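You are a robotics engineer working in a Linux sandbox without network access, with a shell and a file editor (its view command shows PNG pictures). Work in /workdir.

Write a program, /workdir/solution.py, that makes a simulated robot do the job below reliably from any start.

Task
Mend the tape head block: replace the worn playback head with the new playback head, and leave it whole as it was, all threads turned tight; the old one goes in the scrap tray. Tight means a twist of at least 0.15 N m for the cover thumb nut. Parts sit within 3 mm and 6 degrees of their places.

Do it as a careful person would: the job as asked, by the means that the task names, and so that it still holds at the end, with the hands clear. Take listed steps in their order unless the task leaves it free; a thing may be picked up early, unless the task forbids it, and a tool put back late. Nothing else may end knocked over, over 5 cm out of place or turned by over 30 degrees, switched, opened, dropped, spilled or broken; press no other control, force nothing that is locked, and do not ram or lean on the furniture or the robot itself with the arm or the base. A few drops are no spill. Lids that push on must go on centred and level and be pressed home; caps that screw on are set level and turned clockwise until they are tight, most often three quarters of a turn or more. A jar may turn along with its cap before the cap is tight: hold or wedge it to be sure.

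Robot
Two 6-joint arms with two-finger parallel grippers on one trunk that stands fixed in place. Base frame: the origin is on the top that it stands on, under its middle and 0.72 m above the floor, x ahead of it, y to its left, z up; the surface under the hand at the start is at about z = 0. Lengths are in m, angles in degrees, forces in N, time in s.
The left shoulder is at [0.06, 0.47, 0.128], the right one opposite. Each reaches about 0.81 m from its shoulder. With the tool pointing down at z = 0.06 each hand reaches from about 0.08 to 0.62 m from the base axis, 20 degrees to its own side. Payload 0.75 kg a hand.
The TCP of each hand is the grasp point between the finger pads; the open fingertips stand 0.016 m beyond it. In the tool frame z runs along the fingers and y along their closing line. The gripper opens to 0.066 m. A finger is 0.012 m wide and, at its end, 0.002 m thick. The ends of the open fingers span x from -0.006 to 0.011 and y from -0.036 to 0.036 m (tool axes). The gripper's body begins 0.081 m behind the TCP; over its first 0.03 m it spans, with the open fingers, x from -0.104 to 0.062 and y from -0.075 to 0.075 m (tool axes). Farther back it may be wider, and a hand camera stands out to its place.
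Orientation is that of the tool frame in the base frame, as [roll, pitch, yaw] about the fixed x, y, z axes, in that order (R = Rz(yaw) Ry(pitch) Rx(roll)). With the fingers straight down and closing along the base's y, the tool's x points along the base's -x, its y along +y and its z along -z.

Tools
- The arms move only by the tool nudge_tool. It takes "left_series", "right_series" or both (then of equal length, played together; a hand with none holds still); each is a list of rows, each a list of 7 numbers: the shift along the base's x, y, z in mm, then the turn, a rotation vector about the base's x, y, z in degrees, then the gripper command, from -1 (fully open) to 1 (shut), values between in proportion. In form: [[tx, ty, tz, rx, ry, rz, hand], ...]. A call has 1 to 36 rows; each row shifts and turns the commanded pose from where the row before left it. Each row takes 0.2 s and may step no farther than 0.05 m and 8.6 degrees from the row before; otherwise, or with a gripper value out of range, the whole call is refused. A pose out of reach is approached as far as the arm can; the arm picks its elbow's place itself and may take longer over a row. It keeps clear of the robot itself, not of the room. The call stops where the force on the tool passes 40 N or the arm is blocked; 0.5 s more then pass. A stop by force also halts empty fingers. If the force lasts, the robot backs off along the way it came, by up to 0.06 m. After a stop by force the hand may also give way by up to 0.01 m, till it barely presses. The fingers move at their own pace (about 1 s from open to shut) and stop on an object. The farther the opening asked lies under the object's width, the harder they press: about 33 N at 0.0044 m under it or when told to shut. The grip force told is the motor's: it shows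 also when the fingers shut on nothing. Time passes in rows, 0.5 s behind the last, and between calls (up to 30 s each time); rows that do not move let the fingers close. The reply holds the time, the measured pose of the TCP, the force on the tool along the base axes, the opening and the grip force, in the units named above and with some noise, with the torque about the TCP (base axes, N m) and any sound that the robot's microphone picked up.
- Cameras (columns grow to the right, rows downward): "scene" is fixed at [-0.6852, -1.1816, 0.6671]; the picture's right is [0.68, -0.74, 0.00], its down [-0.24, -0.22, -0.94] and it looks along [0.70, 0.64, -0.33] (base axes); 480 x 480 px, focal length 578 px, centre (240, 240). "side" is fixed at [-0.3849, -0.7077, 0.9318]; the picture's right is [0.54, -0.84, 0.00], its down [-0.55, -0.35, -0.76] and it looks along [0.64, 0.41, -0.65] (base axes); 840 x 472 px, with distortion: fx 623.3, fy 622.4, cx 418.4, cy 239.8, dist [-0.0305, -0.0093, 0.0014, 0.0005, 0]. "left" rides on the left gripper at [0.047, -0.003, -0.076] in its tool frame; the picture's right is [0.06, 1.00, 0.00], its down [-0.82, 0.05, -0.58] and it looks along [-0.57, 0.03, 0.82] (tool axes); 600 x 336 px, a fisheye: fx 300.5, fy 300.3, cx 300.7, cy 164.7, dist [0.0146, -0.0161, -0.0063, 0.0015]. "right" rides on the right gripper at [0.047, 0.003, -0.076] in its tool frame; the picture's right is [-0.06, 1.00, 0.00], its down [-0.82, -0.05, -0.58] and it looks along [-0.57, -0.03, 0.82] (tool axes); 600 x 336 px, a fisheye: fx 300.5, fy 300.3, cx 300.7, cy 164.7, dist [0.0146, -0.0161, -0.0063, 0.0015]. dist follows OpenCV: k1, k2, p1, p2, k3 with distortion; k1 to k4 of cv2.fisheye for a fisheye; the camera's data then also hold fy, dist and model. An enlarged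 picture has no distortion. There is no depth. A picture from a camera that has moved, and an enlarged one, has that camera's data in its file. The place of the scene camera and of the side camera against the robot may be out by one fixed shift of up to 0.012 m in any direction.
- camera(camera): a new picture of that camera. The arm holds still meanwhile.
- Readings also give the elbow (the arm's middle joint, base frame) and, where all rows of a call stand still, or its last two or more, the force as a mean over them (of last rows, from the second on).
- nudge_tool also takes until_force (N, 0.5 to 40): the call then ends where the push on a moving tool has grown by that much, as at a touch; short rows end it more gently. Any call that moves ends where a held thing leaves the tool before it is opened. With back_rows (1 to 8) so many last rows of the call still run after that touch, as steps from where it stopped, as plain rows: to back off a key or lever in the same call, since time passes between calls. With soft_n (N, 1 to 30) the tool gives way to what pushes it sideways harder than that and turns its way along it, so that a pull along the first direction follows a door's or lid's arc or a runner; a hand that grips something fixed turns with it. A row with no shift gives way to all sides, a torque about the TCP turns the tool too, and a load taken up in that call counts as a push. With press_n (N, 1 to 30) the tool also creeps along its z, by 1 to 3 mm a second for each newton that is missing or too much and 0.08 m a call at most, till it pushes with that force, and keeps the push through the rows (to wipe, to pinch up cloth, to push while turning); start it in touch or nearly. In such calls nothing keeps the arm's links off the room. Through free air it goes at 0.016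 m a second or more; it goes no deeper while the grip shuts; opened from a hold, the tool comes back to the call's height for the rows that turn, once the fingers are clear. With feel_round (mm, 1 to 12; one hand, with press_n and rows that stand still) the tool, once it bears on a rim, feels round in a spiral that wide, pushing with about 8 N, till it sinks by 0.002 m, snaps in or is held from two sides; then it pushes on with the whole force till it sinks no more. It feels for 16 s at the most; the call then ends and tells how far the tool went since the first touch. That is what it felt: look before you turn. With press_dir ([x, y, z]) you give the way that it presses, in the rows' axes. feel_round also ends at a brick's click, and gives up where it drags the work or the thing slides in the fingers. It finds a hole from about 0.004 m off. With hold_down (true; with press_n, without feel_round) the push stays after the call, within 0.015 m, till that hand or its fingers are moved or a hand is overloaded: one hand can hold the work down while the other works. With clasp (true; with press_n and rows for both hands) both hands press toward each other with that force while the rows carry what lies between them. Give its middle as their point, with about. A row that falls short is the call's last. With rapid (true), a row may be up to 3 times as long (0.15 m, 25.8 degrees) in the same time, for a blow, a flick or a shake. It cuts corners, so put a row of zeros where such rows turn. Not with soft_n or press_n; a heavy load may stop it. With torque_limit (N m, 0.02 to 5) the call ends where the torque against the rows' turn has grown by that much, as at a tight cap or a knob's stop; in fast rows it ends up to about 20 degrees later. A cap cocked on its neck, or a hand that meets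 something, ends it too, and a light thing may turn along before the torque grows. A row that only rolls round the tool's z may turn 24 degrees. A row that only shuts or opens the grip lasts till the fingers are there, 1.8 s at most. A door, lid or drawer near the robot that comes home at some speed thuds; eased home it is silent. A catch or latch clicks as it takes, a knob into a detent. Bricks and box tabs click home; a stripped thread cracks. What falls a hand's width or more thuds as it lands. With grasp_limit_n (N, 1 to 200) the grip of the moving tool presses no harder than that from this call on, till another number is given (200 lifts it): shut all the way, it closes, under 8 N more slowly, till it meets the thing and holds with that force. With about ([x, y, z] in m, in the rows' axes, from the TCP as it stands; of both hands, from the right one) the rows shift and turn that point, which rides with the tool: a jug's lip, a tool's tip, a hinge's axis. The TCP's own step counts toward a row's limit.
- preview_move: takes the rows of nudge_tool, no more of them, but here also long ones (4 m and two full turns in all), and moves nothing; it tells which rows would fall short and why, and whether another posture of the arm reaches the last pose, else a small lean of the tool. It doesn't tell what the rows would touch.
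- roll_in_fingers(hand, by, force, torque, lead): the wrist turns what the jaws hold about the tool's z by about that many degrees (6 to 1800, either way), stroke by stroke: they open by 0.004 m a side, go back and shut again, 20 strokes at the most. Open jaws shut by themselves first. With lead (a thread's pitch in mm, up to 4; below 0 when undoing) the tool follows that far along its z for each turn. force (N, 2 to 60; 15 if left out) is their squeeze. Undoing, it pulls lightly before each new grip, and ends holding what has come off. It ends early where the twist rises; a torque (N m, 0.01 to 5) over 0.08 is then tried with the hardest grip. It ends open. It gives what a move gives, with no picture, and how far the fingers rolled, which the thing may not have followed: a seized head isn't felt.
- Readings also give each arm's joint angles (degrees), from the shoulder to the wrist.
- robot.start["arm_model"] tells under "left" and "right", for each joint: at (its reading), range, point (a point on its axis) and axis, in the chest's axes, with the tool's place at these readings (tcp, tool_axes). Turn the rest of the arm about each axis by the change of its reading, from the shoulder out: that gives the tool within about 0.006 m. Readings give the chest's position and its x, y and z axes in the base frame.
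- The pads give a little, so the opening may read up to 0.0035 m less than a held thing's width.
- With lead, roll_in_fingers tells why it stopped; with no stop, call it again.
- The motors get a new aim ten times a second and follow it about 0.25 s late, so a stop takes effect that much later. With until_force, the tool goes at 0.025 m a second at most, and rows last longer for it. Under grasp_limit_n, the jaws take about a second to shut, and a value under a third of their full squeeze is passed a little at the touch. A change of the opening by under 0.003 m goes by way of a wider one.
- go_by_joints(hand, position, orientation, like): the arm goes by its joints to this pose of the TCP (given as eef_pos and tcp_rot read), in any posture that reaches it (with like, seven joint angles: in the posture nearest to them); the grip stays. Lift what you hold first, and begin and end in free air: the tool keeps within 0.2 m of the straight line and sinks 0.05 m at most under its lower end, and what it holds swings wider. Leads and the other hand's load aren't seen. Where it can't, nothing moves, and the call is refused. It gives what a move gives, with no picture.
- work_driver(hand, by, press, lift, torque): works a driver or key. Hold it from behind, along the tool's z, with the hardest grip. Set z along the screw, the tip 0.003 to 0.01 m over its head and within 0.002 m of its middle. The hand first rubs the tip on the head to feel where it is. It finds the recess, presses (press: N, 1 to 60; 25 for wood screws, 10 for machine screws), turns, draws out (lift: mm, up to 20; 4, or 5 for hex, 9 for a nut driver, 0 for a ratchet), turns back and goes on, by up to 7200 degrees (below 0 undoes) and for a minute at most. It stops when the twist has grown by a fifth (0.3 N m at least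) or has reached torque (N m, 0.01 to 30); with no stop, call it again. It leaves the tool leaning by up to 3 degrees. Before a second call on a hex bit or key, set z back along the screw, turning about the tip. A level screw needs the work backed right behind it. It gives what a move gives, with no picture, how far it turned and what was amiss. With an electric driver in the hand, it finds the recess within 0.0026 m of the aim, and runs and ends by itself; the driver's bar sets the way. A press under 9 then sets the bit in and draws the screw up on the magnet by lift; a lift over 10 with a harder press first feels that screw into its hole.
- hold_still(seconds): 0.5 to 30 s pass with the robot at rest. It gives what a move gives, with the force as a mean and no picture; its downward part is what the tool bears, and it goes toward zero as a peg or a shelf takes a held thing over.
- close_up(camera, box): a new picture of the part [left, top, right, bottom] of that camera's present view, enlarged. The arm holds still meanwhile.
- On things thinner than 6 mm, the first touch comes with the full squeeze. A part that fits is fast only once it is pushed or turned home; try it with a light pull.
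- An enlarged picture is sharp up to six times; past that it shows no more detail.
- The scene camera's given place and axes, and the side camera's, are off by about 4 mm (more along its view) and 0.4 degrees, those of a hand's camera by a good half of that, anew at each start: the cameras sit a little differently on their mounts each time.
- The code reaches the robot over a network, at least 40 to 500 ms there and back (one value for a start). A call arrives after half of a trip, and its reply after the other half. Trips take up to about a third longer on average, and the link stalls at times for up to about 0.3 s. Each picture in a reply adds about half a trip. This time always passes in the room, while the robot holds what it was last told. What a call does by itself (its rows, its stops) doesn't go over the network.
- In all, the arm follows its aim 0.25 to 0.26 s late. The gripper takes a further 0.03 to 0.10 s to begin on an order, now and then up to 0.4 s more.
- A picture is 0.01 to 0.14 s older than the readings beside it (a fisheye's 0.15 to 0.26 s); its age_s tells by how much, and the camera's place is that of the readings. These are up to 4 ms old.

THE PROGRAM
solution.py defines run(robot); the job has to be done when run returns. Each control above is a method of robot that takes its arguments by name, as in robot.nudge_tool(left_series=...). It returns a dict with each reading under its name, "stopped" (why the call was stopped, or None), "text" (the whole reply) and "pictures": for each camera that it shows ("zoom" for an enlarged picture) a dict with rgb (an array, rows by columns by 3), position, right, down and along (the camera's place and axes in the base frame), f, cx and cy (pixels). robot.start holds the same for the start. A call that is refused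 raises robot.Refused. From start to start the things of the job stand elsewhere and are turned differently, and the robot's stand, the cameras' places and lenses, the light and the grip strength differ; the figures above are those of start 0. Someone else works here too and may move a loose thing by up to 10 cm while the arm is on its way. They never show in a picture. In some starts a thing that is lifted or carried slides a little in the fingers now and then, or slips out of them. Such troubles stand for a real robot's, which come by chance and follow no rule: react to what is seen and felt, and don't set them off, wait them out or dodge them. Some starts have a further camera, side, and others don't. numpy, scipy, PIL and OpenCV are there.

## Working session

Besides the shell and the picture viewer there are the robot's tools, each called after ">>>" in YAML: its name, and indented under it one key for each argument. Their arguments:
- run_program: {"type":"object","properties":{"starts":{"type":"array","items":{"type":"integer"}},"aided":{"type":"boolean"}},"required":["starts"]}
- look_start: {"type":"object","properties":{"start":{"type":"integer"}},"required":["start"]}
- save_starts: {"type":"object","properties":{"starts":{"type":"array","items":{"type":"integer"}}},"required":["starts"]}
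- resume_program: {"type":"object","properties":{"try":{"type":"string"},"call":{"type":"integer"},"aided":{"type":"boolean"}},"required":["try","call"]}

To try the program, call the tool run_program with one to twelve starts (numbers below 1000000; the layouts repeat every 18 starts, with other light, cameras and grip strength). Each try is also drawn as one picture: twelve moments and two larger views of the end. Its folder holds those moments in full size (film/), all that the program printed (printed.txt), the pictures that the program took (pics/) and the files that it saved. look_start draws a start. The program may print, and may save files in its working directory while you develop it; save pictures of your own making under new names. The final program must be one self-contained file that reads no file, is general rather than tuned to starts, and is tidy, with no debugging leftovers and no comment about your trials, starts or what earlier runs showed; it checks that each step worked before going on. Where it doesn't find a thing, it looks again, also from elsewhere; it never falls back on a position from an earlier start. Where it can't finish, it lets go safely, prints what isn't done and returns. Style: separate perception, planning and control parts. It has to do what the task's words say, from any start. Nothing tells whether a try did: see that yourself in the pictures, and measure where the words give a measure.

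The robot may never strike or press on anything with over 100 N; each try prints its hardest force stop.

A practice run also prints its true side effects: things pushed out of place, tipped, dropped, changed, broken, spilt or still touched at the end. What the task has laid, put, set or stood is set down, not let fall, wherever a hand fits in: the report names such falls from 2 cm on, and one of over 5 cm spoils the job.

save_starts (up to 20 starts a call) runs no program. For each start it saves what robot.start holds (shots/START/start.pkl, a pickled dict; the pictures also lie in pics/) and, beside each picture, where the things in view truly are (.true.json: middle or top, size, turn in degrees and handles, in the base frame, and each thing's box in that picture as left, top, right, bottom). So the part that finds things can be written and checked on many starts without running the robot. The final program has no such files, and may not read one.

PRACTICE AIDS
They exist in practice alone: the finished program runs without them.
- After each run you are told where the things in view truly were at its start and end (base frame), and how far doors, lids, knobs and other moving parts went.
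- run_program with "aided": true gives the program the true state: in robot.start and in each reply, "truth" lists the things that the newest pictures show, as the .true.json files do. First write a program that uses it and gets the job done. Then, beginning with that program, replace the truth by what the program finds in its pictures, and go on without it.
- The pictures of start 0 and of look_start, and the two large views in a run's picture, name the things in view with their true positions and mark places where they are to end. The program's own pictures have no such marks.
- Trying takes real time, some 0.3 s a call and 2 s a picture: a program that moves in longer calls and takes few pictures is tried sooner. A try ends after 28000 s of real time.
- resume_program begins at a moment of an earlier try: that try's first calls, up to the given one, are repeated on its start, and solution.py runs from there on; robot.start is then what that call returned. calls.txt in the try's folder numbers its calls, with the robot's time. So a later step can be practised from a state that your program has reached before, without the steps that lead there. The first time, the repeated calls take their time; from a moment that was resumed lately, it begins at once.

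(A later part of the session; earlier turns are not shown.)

>>> run_program:
  starts: [300,301,302,303,304,305,306,307,308,309,310,311]
  aided: true

```text
start 300: the program ran to its end; ended at 1145 s after 520 calls; force stops 0; side effects: none; picture: runs/043_start300/film.png
truly, at the start (base frame, m): head block plate middle [0.217, -0.097, 0.037], turned -138.0 degrees; tape guide middle [0.248, -0.012, 0.032], turned -138.0 degrees; tape guide middle [0.13, -0.12, 0.032], turned -138.0 degrees; hum shield middle [0.181, -0.129, 0.037], turned -138.0 degrees; head cover middle [0.217, -0.097, 0.067], turned -138.0 degrees; erase head middle [0.252, -0.064, 0.035], turned -138.0 degrees; record head middle [0.217, -0.097, 0.035], turned -138.0 degrees; playback head middle [0.351, -0.269, 0.016], turned -101.0 degrees; cover thumb nut middle [0.282, -0.037, 0.069], turned -138.0 degrees; cover thumb nut middle [0.152, -0.156, 0.069], turned -138.0 degrees; worn playback head middle [0.181, -0.129, 0.035], turned -138.0 degrees; scrap top [0.217, 0.114, 0.004], turned -102.0 degrees; scrap tray middle [0.217, 0.114, 0.011], turned -102.0 degrees; spare head board middle [0.209, -0.286, 0.009], turned -73.0 degrees; head block leaflet middle [0.56, -0.548, 0.133], turned -88.0 degrees
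truly, at the end (base frame, m): head block plate middle [0.217, -0.096, 0.037], turned -138.0 degrees; tape guide middle [0.248, -0.012, 0.032], turned -138.0 degrees; tape guide middle [0.13, -0.12, 0.032], turned -138.0 degrees; hum shield middle [0.181, -0.128, 0.037], turned -138.0 degrees; head cover middle [0.216, -0.096, 0.067], turned -138.0 degrees; erase head middle [0.252, -0.064, 0.035], turned -138.0 degrees; record head middle [0.217, -0.096, 0.035], turned -138.0 degrees; playback head middle [0.181, -0.129, 0.035], turned -138.0 degrees; cover thumb nut middle [0.282, -0.037, 0.069], turned -153.0 degrees; cover thumb nut middle [0.151, -0.156, 0.069], turned -48.0 degrees; worn playback head middle [0.2, 0.099, 0.02], turned 18.0 degrees; scrap top [0.217, 0.114, 0.004], turned -102.0 degrees; spare head board middle [0.209, -0.286, 0.009], turned -73.0 degrees; head block leaflet middle [0.56, -0.548, 0.133], turned -88.0 degrees
truly, parts that move: brown carton back wall turns from 90 (shut) to 0 (open) degrees: 178 at the start, 178 to 178 on the way, 178 at the end; brown carton left wall turns from 90 (shut) to 0 (open) degrees: 2 at the start, 2 to 2 on the way, 2 at the end; brown carton left bottom flap turns from 90 (shut) to 0 (open) degrees: 0 at the start, 0 to 0 on the way, 0 at the end; brown carton front bottom flap turns from 90 (shut) to 0 (open) degrees: 0 at the start, 0 to 0 on the way, 0 at the end
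#440 The first nut is tight: 0.29 N m.
#519 The second nut is tight: 0.31 N m.
#519 The head block is mended.

start 301: the program ran to its end; ended at 1250 s after 517 calls; force stops 0; side effects: none; picture: runs/043_start301/film.png
truly, at the start (base frame, m): head block plate middle [0.175, -0.149, 0.037], turned -127.0 degrees; tape guide middle [0.191, -0.06, 0.032], turned -127.0 degrees; tape guide middle [0.094, -0.188, 0.032], turned -127.0 degrees; hum shield middle [0.146, -0.187, 0.037], turned -127.0 degrees; head cover middle [0.175, -0.149, 0.067], turned -127.0 degrees; erase head middle [0.204, -0.11, 0.035], turned -127.0 degrees; record head middle [0.175, -0.149, 0.035], turned -127.0 degrees; playback head middle [0.181, -0.392, 0.016], turned -47.0 degrees; cover thumb nut middle [0.229, -0.078, 0.069], turned -127.0 degrees; cover thumb nut middle [0.122, -0.219, 0.069], turned -127.0 degrees; worn playback head middle [0.146, -0.187, 0.035], turned -127.0 degrees; scrap top [0.245, 0.057, 0.004], turned -85.0 degrees; spare head board middle [0.304, -0.377, 0.009], turned -76.0 degrees; head block leaflet middle [0.528, -0.464, 0.133], turned -82.0 degrees
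truly, at the end (base frame, m): head block plate middle [0.176, -0.15, 0.037], turned -128.0 degrees; tape guide middle [0.192, -0.061, 0.032], turned -128.0 degrees; tape guide middle [0.095, -0.188, 0.032], turned -128.0 degrees; hum shield middle [0.147, -0.187, 0.037], turned -128.0 degrees; head cover middle [0.177, -0.149, 0.067], turned 52.0 degrees; erase head middle [0.205, -0.112, 0.035], turned -128.0 degrees; record head middle [0.176, -0.15, 0.035], turned -128.0 degrees; playback head middle [0.147, -0.188, 0.035], turned -128.0 degrees; cover thumb nut middle [0.122, -0.219, 0.069], turned -106.0 degrees; cover thumb nut middle [0.23, -0.08, 0.069], turned -50.0 degrees; worn playback head middle [0.235, 0.038, 0.02], turned -25.0 degrees; scrap top [0.245, 0.057, 0.004], turned -85.0 degrees; spare head board middle [0.304, -0.377, 0.009], turned -76.0 degrees; head block leaflet middle [0.528, -0.464, 0.133], turned -82.0 degrees
#177 Could not take off the hum shield yet: the head block is not where it was.
#448 The first nut is tight: 0.30 N m.
#516 The second nut is tight: 0.28 N m.
#516 The head block is mended.

start 302: the program ran to its end; ended at 1224 s after 475 calls; force stops 0; side effects: none; picture: runs/043_start302/film.png
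truly, at the start (base frame, m): head block plate middle [0.118, -0.163, 0.037], turned -86.0 degrees; tape guide middle [0.071, -0.087, 0.032], turned -86.0 degrees; tape guide middle [0.083, -0.246, 0.032], turned -86.0 degrees; hum shield middle [0.122, -0.211, 0.037], turned -86.0 degrees; head cover middle [0.118, -0.163, 0.067], turned -86.0 degrees; playback head middle [0.311, -0.268, 0.016], turned 69.0 degrees; cover thumb nut middle [0.112, -0.076, 0.069], turned -86.0 degrees; cover thumb nut middle [0.125, -0.251, 0.069], turned -86.0 degrees; scrap top [0.293, 0.001, 0.004], turned 97.0 degrees; spare head board middle [0.231, -0.36, 0.009], turned -112.0 degrees; head block leaflet middle [0.499, -0.578, 0.133], turned -88.0 degrees
truly, at the end (base frame, m): head block plate middle [0.12, -0.166, 0.037], turned -87.0 degrees; tape guide middle [0.075, -0.089, 0.032], turned -87.0 degrees; tape guide middle [0.084, -0.248, 0.032], turned -87.0 degrees; hum shield middle [0.122, -0.214, 0.037], turned -87.0 degrees; head cover middle [0.12, -0.165, 0.067], turned -87.0 degrees; playback head middle [0.123, -0.214, 0.035], turned -87.0 degrees; cover thumb nut middle [0.115, -0.078, 0.069], turned -108.0 degrees; cover thumb nut middle [0.125, -0.254, 0.069], turned 20.0 degrees; worn playback head middle [0.294, 0.002, 0.02], turned -23.0 degrees; scrap top [0.293, 0.002, 0.004], turned 97.0 degrees; spare head board middle [0.231, -0.36, 0.009], turned -112.0 degrees; head block leaflet middle [0.499, -0.578, 0.133], turned -88.0 degrees
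#404 The first nut is tight: 0.28 N m.
#474 The second nut is tight: 0.28 N m.
#474 The head block is mended.

start 303: the program ran to its end; ended at 1335 s after 510 calls; force stops 0; side effects: none; picture: runs/043_start303/film.png
truly, at the start (base frame, m): head block plate middle [0.193, -0.057, 0.037], turned -106.0 degrees; tape guide middle [0.176, 0.031, 0.032], turned -106.0 degrees; tape guide middle [0.131, -0.123, 0.032], turned -106.0 degrees; hum shield middle [0.18, -0.103, 0.037], turned -106.0 degrees; head cover middle [0.193, -0.057, 0.067], turned -106.0 degrees; erase head middle [0.206, -0.011, 0.035], turned -106.0 degrees; record head middle [0.193, -0.057, 0.035], turned -106.0 degrees; playback head middle [0.36, -0.146, 0.016], turned 159.0 degrees; cover thumb nut middle [0.218, 0.027, 0.069], turned -106.0 degrees; cover thumb nut middle [0.168, -0.142, 0.069], turned -106.0 degrees; worn playback head middle [0.18, -0.103, 0.035], turned -106.0 degrees; scrap top [0.212, 0.181, 0.004], turned -92.0 degrees; spare head board middle [0.248, -0.261, 0.009], turned -116.0 degrees; head block leaflet middle [0.476, -0.407, 0.133], turned -81.0 degrees; scrap tray middle [0.212, 0.181, 0.011], turned -92.0 degrees
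truly, at the end (base frame, m): head block plate middle [0.193, -0.057, 0.037], turned -106.0 degrees; tape guide middle [0.176, 0.031, 0.032], turned -106.0 degrees; tape guide middle [0.131, -0.123, 0.032], turned -106.0 degrees; hum shield middle [0.18, -0.103, 0.037], turned -106.0 degrees; head cover middle [0.193, -0.058, 0.067], turned -106.0 degrees; erase head middle [0.206, -0.011, 0.035], turned -106.0 degrees; record head middle [0.193, -0.057, 0.035], turned -106.0 degrees; playback head middle [0.18, -0.103, 0.035], turned -106.0 degrees; cover thumb nut middle [0.218, 0.027, 0.069], turned -108.0 degrees; cover thumb nut middle [0.169, -0.142, 0.069], turned -51.0 degrees; worn playback head middle [0.213, 0.178, 0.02], turned -152.0 degrees; scrap top [0.212, 0.181, 0.004], turned -92.0 degrees; head block leaflet middle [0.476, -0.407, 0.133], turned -81.0 degrees; spare head board middle [0.248, -0.261, 0.009], turned -116.0 degrees; scrap tray middle [0.212, 0.181, 0.011], turned -92.0 degrees
truly, parts that move: brown carton left wall turns from 90 (shut) to 0 (open) degrees: 2 at the start, 2 to 2 on the way, 2 at the end; brown carton left bottom flap turns from 90 (shut) to 0 (open) degrees: 0 at the start, 0 to 0 on the way, 0 at the end; brown carton back bottom flap turns from 90 (shut) to 0 (open) degrees: 0 at the start, 0 to 0 on the way, 0 at the end; brown carton front bottom flap turns from 90 (shut) to 0 (open) degrees: 0 at the start, 0 to 0 on the way, 0 at the end; brown carton right bottom flap turns from 90 (shut) to 0 (open) degrees: -0 at the start, -0 to -0 on the way, -0 at the end
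#429 The first nut is tight: 0.27 N m.
#509 The second nut is tight: 0.26 N m.
#509 The head block is mended.

start 304: the program ran to its end; ended at 1332 s after 575 calls; force stops 0; side effects: none; picture: runs/043_start304/film.png
truly, at the start (base frame, m): head block plate middle [0.256, 0.013, 0.037], turned -85.0 degrees; tape guide middle [0.208, 0.089, 0.032], turned -85.0 degrees; tape guide middle [0.222, -0.07, 0.032], turned -85.0 degrees; hum shield middle [0.26, -0.035, 0.037], turned -85.0 degrees; head cover middle [0.256, 0.013, 0.067], turned -85.0 degrees; erase head middle [0.252, 0.061, 0.035], turned -85.0 degrees; record head middle [0.256, 0.013, 0.035], turned -85.0 degrees; playback head middle [0.343, -0.194, 0.011], turned 96.0 degrees; cover thumb nut middle [0.248, 0.1, 0.069], turned -85.0 degrees; cover thumb nut middle [0.263, -0.075, 0.069], turned -85.0 degrees; worn playback head middle [0.26, -0.035, 0.035], turned -85.0 degrees; scrap top [0.307, 0.207, 0.004], turned -85.0 degrees; scrap tray middle [0.307, 0.207, 0.011], turned -85.0 degrees; spare head board middle [0.268, -0.183, 0.009], turned -86.0 degrees; head block leaflet middle [0.605, -0.402, 0.133], turned -86.0 degrees
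truly, at the end (base frame, m): head block plate middle [0.255, 0.012, 0.037], turned -85.0 degrees; tape guide middle [0.209, 0.088, 0.032], turned -86.0 degrees; tape guide middle [0.221, -0.071, 0.032], turned -85.0 degrees; hum shield middle [0.259, -0.036, 0.037], turned -86.0 degrees; head cover middle [0.256, 0.012, 0.067], turned -85.0 degrees; erase head middle [0.252, 0.059, 0.035], turned -85.0 degrees; record head middle [0.255, 0.012, 0.035], turned -85.0 degrees; playback head middle [0.259, -0.036, 0.035], turned -86.0 degrees; cover thumb nut middle [0.248, 0.099, 0.069], turned 30.0 degrees; cover thumb nut middle [0.262, -0.076, 0.069], turned -33.0 degrees; worn playback head middle [0.308, 0.207, 0.02], turned -145.0 degrees; scrap top [0.307, 0.207, 0.004], turned -85.0 degrees; scrap tray middle [0.307, 0.207, 0.011], turned -85.0 degrees; head block leaflet middle [0.605, -0.402, 0.133], turned -86.0 degrees; spare head board middle [0.268, -0.183, 0.009], turned -86.0 degrees
#479 The first nut is tight: 0.33 N m.
#574 The second nut is tight: 0.37 N m.
#574 The head block is mended.

start 305: the program ran to its end; ended at 1062 s after 457 calls; force stops 0; side effects: none; picture: runs/043_start305/film.png
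truly, at the start (base frame, m): head block plate middle [0.304, 0.001, 0.037], turned -26.0 degrees; tape guide middle [0.214, -0.001, 0.032], turned -26.0 degrees; tape guide middle [0.357, -0.072, 0.032], turned -26.0 degrees; hum shield middle [0.347, -0.021, 0.037], turned -26.0 degrees; head cover middle [0.304, 0.001, 0.067], turned -26.0 degrees; erase head middle [0.261, 0.022, 0.035], turned -26.0 degrees; record head middle [0.304, 0.001, 0.035], turned -26.0 degrees; playback head middle [0.344, 0.34, 0.016], turned -23.0 degrees; cover thumb nut middle [0.225, 0.04, 0.069], turned -26.0 degrees; cover thumb nut middle [0.382, -0.039, 0.069], turned -26.0 degrees; worn playback head middle [0.347, -0.021, 0.035], turned -26.0 degrees; scrap top [0.132, 0.147, 0.004], turned 124.0 degrees; spare head board middle [0.437, 0.279, 0.009], turned 45.0 degrees; scrap tray middle [0.132, 0.147, 0.011], turned 124.0 degrees
truly, at the end (base frame, m): head block plate middle [0.304, 0.0, 0.037], turned -27.0 degrees; tape guide middle [0.214, -0.001, 0.032], turned -27.0 degrees; tape guide middle [0.357, -0.073, 0.032], turned -27.0 degrees; hum shield middle [0.346, -0.021, 0.037], turned -27.0 degrees; head cover middle [0.303, 0.0, 0.067], turned -27.0 degrees; erase head middle [0.261, 0.022, 0.035], turned -27.0 degrees; record head middle [0.304, 0.0, 0.035], turned -27.0 degrees; playback head middle [0.346, -0.022, 0.035], turned -27.0 degrees; cover thumb nut middle [0.225, 0.04, 0.069], turned 78.0 degrees; cover thumb nut middle [0.382, -0.04, 0.069], turned 60.0 degrees; worn playback head middle [0.132, 0.147, 0.02], turned -176.0 degrees; scrap top [0.132, 0.147, 0.004], turned 124.0 degrees; head block leaflet middle [0.441, 0.607, 0.133],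 turned 36.0 degrees; spare head board middle [0.437, 0.279, 0.009], turned 45.0 degrees
#383 The first nut is tight: 0.28 N m.
#456 The second nut is tight: 0.30 N m.
#456 The head block is mended.

start 306: the program ran to its end; ended at 1112 s after 473 calls; force stops 0; side effects: none; picture: runs/043_start306/film.png
truly, at the start (base frame, m): head block plate middle [0.138, -0.105, 0.037], turned -97.0 degrees; tape guide middle [0.107, -0.021, 0.032], turned -97.0 degrees; tape guide middle [0.088, -0.18, 0.032], turned -97.0 degrees; hum shield middle [0.133, -0.153, 0.037], turned -97.0 degrees; head cover middle [0.138, -0.105, 0.067], turned -97.0 degrees; erase head middle [0.144, -0.057, 0.035], turned -97.0 degrees; record head middle [0.138, -0.105, 0.035], turned -97.0 degrees; playback head middle [0.318, -0.068, 0.016], turned 35.0 degrees; cover thumb nut middle [0.149, -0.018, 0.069], turned -97.0 degrees; cover thumb nut middle [0.128, -0.192, 0.069], turned -97.0 degrees; scrap top [0.287, 0.104, 0.004], turned -101.0 degrees; spare head board middle [0.243, -0.31, 0.009], turned -89.0 degrees; head block leaflet middle [0.62, -0.521, 0.133], turned -89.0 degrees; first block board middle [0.34, 0.46, -0.18], turned -90.0 degrees
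truly, at the end (base frame, m): head block plate middle [0.138, -0.105, 0.037], turned -97.0 degrees; tape guide middle [0.107, -0.021, 0.032], turned -97.0 degrees; tape guide middle [0.088, -0.18, 0.032], turned -97.0 degrees; hum shield middle [0.133, -0.153, 0.037], turned -97.0 degrees; head cover middle [0.138, -0.104, 0.067], turned -97.0 degrees; erase head middle [0.144, -0.057, 0.035], turned -97.0 degrees; record head middle [0.138, -0.105, 0.035], turned -97.0 degrees; playback head middle [0.133, -0.153, 0.035], turned -97.0 degrees; cover thumb nut middle [0.149, -0.018, 0.069], turned -103.0 degrees; cover thumb nut middle [0.128, -0.192, 0.069], turned -69.0 degrees; worn playback head middle [0.312, 0.066, 0.015], turned -29.0 degrees; scrap top [0.287, 0.104, 0.004], turned -101.0 degrees; spare head board middle [0.243, -0.31, 0.009], turned -89.0 degrees; head block leaflet middle [0.62, -0.521, 0.133], turned -89.0 degrees
#402 The first nut is tight: 0.29 N m.
#472 The second nut is tight: 0.36 N m.
#472 The head block is mended.

start 307: the program ran to its end; ended at 1076 s after 461 calls; force stops 0; side effects: none; picture: runs/043_start307/film.png
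truly, at the start (base frame, m): head block plate middle [0.346, 0.04, 0.037], turned 72.0 degrees; tape guide middle [0.36, -0.049, 0.032], turned 72.0 degrees; tape guide middle [0.41, 0.103, 0.032], turned 72.0 degrees; hum shield middle [0.361, 0.085, 0.037], turned 72.0 degrees; head cover middle [0.346, 0.04, 0.067], turned 72.0 degrees; erase head middle [0.331, -0.006, 0.035], turned 72.0 degrees; record head middle [0.346, 0.04, 0.035], turned 72.0 degrees; playback head middle [0.455, 0.161, 0.016], turned 143.0 degrees; cover thumb nut middle [0.318, -0.044, 0.069], turned 72.0 degrees; cover thumb nut middle [0.374, 0.123, 0.069], turned 72.0 degrees; scrap top [0.128, 0.177, 0.004], turned 31.0 degrees; spare head board middle [0.396, 0.325, 0.009], turned 36.0 degrees; scrap tray middle [0.128, 0.177, 0.011], turned 31.0 degrees
truly, at the end (base frame, m): head block plate middle [0.346, 0.04, 0.037], turned 72.0 degrees; tape guide middle [0.359, -0.049, 0.032], turned 72.0 degrees; tape guide middle [0.41, 0.103, 0.032], turned 72.0 degrees; hum shield middle [0.361, 0.085, 0.037], turned 72.0 degrees; head cover middle [0.346, 0.039, 0.067], turned 72.0 degrees; erase head middle [0.331, -0.006, 0.035], turned 72.0 degrees; record head middle [0.346, 0.04, 0.035], turned 72.0 degrees; playback head middle [0.361, 0.085, 0.035], turned 72.0 degrees; cover thumb nut middle [0.318, -0.044, 0.069], turned 91.0 degrees; cover thumb nut middle [0.373, 0.123, 0.069], turned 86.0 degrees; worn playback head middle [0.128, 0.176, 0.02], turned 1.0 degrees; scrap top [0.128, 0.177, 0.004], turned 31.0 degrees; spare head board middle [0.396, 0.325, 0.009], turned 36.0 degrees; scrap tray middle [0.128, 0.177, 0.011], turned 31.0 degrees
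#394 The first nut is tight: 0.26 N m.
#460 The second nut is tight: 0.26 N m.
#460 The head block is mended.

start 308: the program ran to its end; ended at 1143 s after 493 calls; force stops 0; side effects: none; picture: runs/043_start308/film.png
truly, at the start (base frame, m): head block plate middle [0.186, -0.109, 0.037], turned -74.0 degrees; tape guide middle [0.124, -0.044, 0.032], turned -74.0 degrees; tape guide middle [0.169, -0.198, 0.032], turned -74.0 degrees; hum shield middle [0.199, -0.156, 0.037], turned -74.0 degrees; head cover middle [0.186, -0.109, 0.067], turned -74.0 degrees; erase head middle [0.172, -0.063, 0.035], turned -74.0 degrees; record head middle [0.186, -0.109, 0.035], turned -74.0 degrees; playback head middle [0.099, -0.257, 0.016], turned -84.0 degrees; cover thumb nut middle [0.161, -0.025, 0.069], turned -74.0 degrees; cover thumb nut middle [0.21, -0.194, 0.069], turned -74.0 degrees; worn playback head middle [0.199, -0.156, 0.035], turned -74.0 degrees; scrap top [0.204, 0.129, 0.004], turned -76.0 degrees; spare head board middle [0.197, -0.322, 0.009], turned -83.0 degrees; head block leaflet middle [0.455, -0.522, 0.133], turned -110.0 degrees
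truly, at the end (base frame, m): head block plate middle [0.186, -0.109, 0.037], turned -74.0 degrees; tape guide middle [0.124, -0.044, 0.032], turned -74.0 degrees; tape guide middle [0.168, -0.198, 0.032], turned -74.0 degrees; hum shield middle [0.199, -0.155, 0.037], turned -74.0 degrees; head cover middle [0.185, -0.109, 0.067], turned -74.0 degrees; erase head middle [0.172, -0.063, 0.035], turned -74.0 degrees; record head middle [0.186, -0.109, 0.035], turned -74.0 degrees; playback head middle [0.199, -0.156, 0.035], turned -74.0 degrees; cover thumb nut middle [0.161, -0.025, 0.069], turned -88.0 degrees; cover thumb nut middle [0.21, -0.194, 0.069], turned -36.0 degrees; worn playback head middle [0.205, 0.131, 0.02], turned -15.0 degrees; scrap top [0.204, 0.129, 0.004], turned -76.0 degrees; head block leaflet middle [0.455, -0.522, 0.133], turned -110.0 degrees; spare head board middle [0.197, -0.322, 0.009], turned -83.0 degrees
#427 The first nut is tight: 0.31 N m.
#492 The second nut is tight: 0.26 N m.
#492 The head block is mended.

start 309: the program ran to its end; ended at 1349 s after 557 calls; force stops 0; side effects: none; picture: runs/043_start309/film.png
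truly, at the start (base frame, m): head block plate middle [0.281, -0.115, 0.037], turned -98.0 degrees; tape guide middle [0.252, -0.03, 0.032], turned -98.0 degrees; tape guide middle [0.229, -0.189, 0.032], turned -98.0 degrees; hum shield middle [0.274, -0.163, 0.037], turned -98.0 degrees; head cover middle [0.281, -0.115, 0.067], turned -98.0 degrees; erase head middle [0.288, -0.068, 0.035], turned -98.0 degrees; record head middle [0.281, -0.115, 0.035], turned -98.0 degrees; playback head middle [0.318, -0.365, 0.011], turned 42.0 degrees; cover thumb nut middle [0.294, -0.028, 0.069], turned -98.0 degrees; cover thumb nut middle [0.268, -0.203, 0.069], turned -98.0 degrees; worn playback head middle [0.274, -0.163, 0.035], turned -98.0 degrees; scrap top [0.256, 0.117, 0.004], turned -80.0 degrees; head block leaflet middle [0.562, -0.413, 0.133], turned -93.0 degrees; scrap tray middle [0.256, 0.117, 0.011], turned -80.0 degrees; spare head board middle [0.328, -0.297, 0.009], turned -99.0 degrees
truly, at the end (base frame, m): head block plate middle [0.281, -0.115, 0.037], turned -98.0 degrees; tape guide middle [0.252, -0.03, 0.032], turned -98.0 degrees; tape guide middle [0.229, -0.189, 0.032], turned -98.0 degrees; hum shield middle [0.275, -0.163, 0.037], turned -99.0 degrees; head cover middle [0.282, -0.115, 0.067], turned -98.0 degrees; erase head middle [0.288, -0.068, 0.035], turned -98.0 degrees; record head middle [0.281, -0.115, 0.035], turned -98.0 degrees; playback head middle [0.274, -0.163, 0.035], turned -98.0 degrees; cover thumb nut middle [0.294, -0.028, 0.069], turned -24.0 degrees; cover thumb nut middle [0.269, -0.202, 0.069], turned -60.0 degrees; worn playback head middle [0.256, 0.117, 0.02], turned 40.0 degrees; scrap top [0.256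, 0.117, 0.004], turned -80.0 degrees; spare head board middle [0.328, -0.297, 0.009], turned -99.0 degrees; head block leaflet middle [0.562, -0.413, 0.133], turned -93.0 degrees
truly, parts that move: brown carton back bottom flap turns from 90 (shut) to 0 (open) degrees: 0 at the start, 0 to 0 on the way, 0 at the end; brown carton left bottom flap turns from 90 (shut) to 0 (open) degrees: 0 at the start, 0 to 0 on the way, 0 at the end; brown carton front bottom flap turns from 90 (shut) to 0 (open) degrees: 0 at the start, 0 to 0 on the way, 0 at the end
#468 The first nut is tight: 0.32 N m.
#556 The second nut is tight: 0.32 N m.
#556 The head block is mended.

start 310: the program ran to its end; ended at 1140 s after 472 calls; force stops 0; side effects: none; picture: runs/043_start310/film.png
truly, at the start (base frame, m): head block plate middle [0.248, -0.1, 0.037], turned -102.0 degrees; tape guide middle [0.224, -0.013, 0.032], turned -102.0 degrees; tape guide middle [0.191, -0.17, 0.032], turned -102.0 degrees; hum shield middle [0.238, -0.147, 0.037], turned -102.0 degrees; head cover middle [0.248, -0.1, 0.067], turned -102.0 degrees; erase head middle [0.258, -0.053, 0.035], turned -102.0 degrees; record head middle [0.248, -0.1, 0.035], turned -102.0 degrees; playback head middle [0.371, -0.088, 0.016], turned 86.0 degrees; cover thumb nut middle [0.266, -0.013, 0.069], turned -102.0 degrees; cover thumb nut middle [0.23, -0.186, 0.069], turned -102.0 degrees; scrap top [0.266, 0.114, 0.004], turned -85.0 degrees; scrap tray middle [0.266, 0.114, 0.011], turned -85.0 degrees; spare head board middle [0.344, -0.298, 0.009], turned -85.0 degrees; head block leaflet middle [0.559, -0.466, 0.133], turned -104.0 degrees
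truly, at the end (base frame, m): head block plate middle [0.248, -0.1, 0.037], turned -102.0 degrees; tape guide middle [0.224, -0.013, 0.032], turned -102.0 degrees; tape guide middle [0.191, -0.17, 0.032], turned -102.0 degrees; hum shield middle [0.238, -0.147, 0.037], turned -102.0 degrees; head cover middle [0.248, -0.1, 0.067], turned -102.0 degrees; erase head middle [0.257, -0.053, 0.035], turned -102.0 degrees; record head middle [0.248, -0.1, 0.035], turned -102.0 degrees; playback head middle [0.238, -0.147, 0.035], turned -102.0 degrees; cover thumb nut middle [0.266, -0.014, 0.069], turned -14.0 degrees; cover thumb nut middle [0.23, -0.186, 0.069], turned 13.0 degrees; worn playback head middle [0.266, 0.114, 0.02], turned 36.0 degrees; scrap top [0.266, 0.114, 0.004], turned -85.0 degrees; spare head board middle [0.344, -0.298, 0.009], turned -85.0 degrees; head block leaflet middle [0.559, -0.466, 0.133], turned -104.0 degrees
truly, parts that move: brown carton left bottom flap turns from 90 (shut) to 0 (open) degrees: 0 at the start, 0 to 0 on the way, 0 at the end; brown carton front bottom flap turns from 90 (shut) to 0 (open) degrees: 0 at the start, 0 to 0 on the way, 0 at the end; brown carton back bottom flap turns from 90 (shut) to 0 (open) degrees: 0 at the start, 0 to 0 on the way, 0 at the end; brown carton back wall turns from 90 (shut) to 0 (open) degrees: 178 at the start, 178 to 178 on the way, 178 at the end
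#404 The first nut is tight: 0.32 N m.
#471 The second nut is tight: 0.37 N m.
#471 The head block is mended.

start 311: the program ran to its end; ended at 1123 s after 465 calls; force stops 0; side effects: none; picture: runs/043_start311/film.png
truly, at the start (base frame, m): head block plate middle [0.202, -0.034, 0.037], turned -46.0 degrees; tape guide middle [0.117, -0.005, 0.032], turned -46.0 degrees; tape guide middle [0.228, -0.12, 0.032], turned -46.0 degrees; hum shield middle [0.235, -0.068, 0.037], turned -46.0 degrees; head cover middle [0.202, -0.034, 0.067], turned -46.0 degrees; erase head middle [0.168, 0.001, 0.035], turned -46.0 degrees; playback head middle [0.38, -0.121, 0.016], turned -77.0 degrees; cover thumb nut middle [0.141, 0.03, 0.069], turned -46.0 degrees; cover thumb nut middle [0.263, -0.097, 0.069], turned -46.0 degrees; scrap top [0.256, 0.179, 0.004], turned -105.0 degrees; spare head board middle [0.343, -0.279, 0.009], turned -64.0 degrees; scrap tray middle [0.256, 0.179, 0.011], turned -105.0 degrees
truly, at the end (base frame, m): head block plate middle [0.202, -0.034, 0.037], turned -46.0 degrees; tape guide middle [0.117, -0.004, 0.032], turned -46.0 degrees; tape guide middle [0.227, -0.12, 0.032], turned -46.0 degrees; hum shield middle [0.235, -0.068, 0.037], turned -47.0 degrees; head cover middle [0.201, -0.033, 0.067], turned -46.0 degrees; erase head middle [0.168, 0.001, 0.035], turned -46.0 degrees; record head middle [0.202, -0.034, 0.035], turned -46.0 degrees; playback head middle [0.235, -0.068, 0.035], turned -47.0 degrees; cover thumb nut middle [0.141, 0.03, 0.069], turned 36.0 degrees; cover thumb nut middle [0.262, -0.097, 0.069], turned 12.0 degrees; worn playback head middle [0.256, 0.18, 0.02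], turned -135.0 degrees; scrap top [0.256, 0.179, 0.004], turned -105.0 degrees; head block leaflet middle [0.541, -0.497, 0.133], turned -91.0 degrees; spare head board middle [0.343, -0.279, 0.009], turned -64.0 degrees; scrap tray middle [0.256, 0.179, 0.011], turned -105.0 degrees
#395 The first nut is tight: 0.33 N m.
#464 The second nut is tight: 0.30 N m.
#464 The head block is mended.
```

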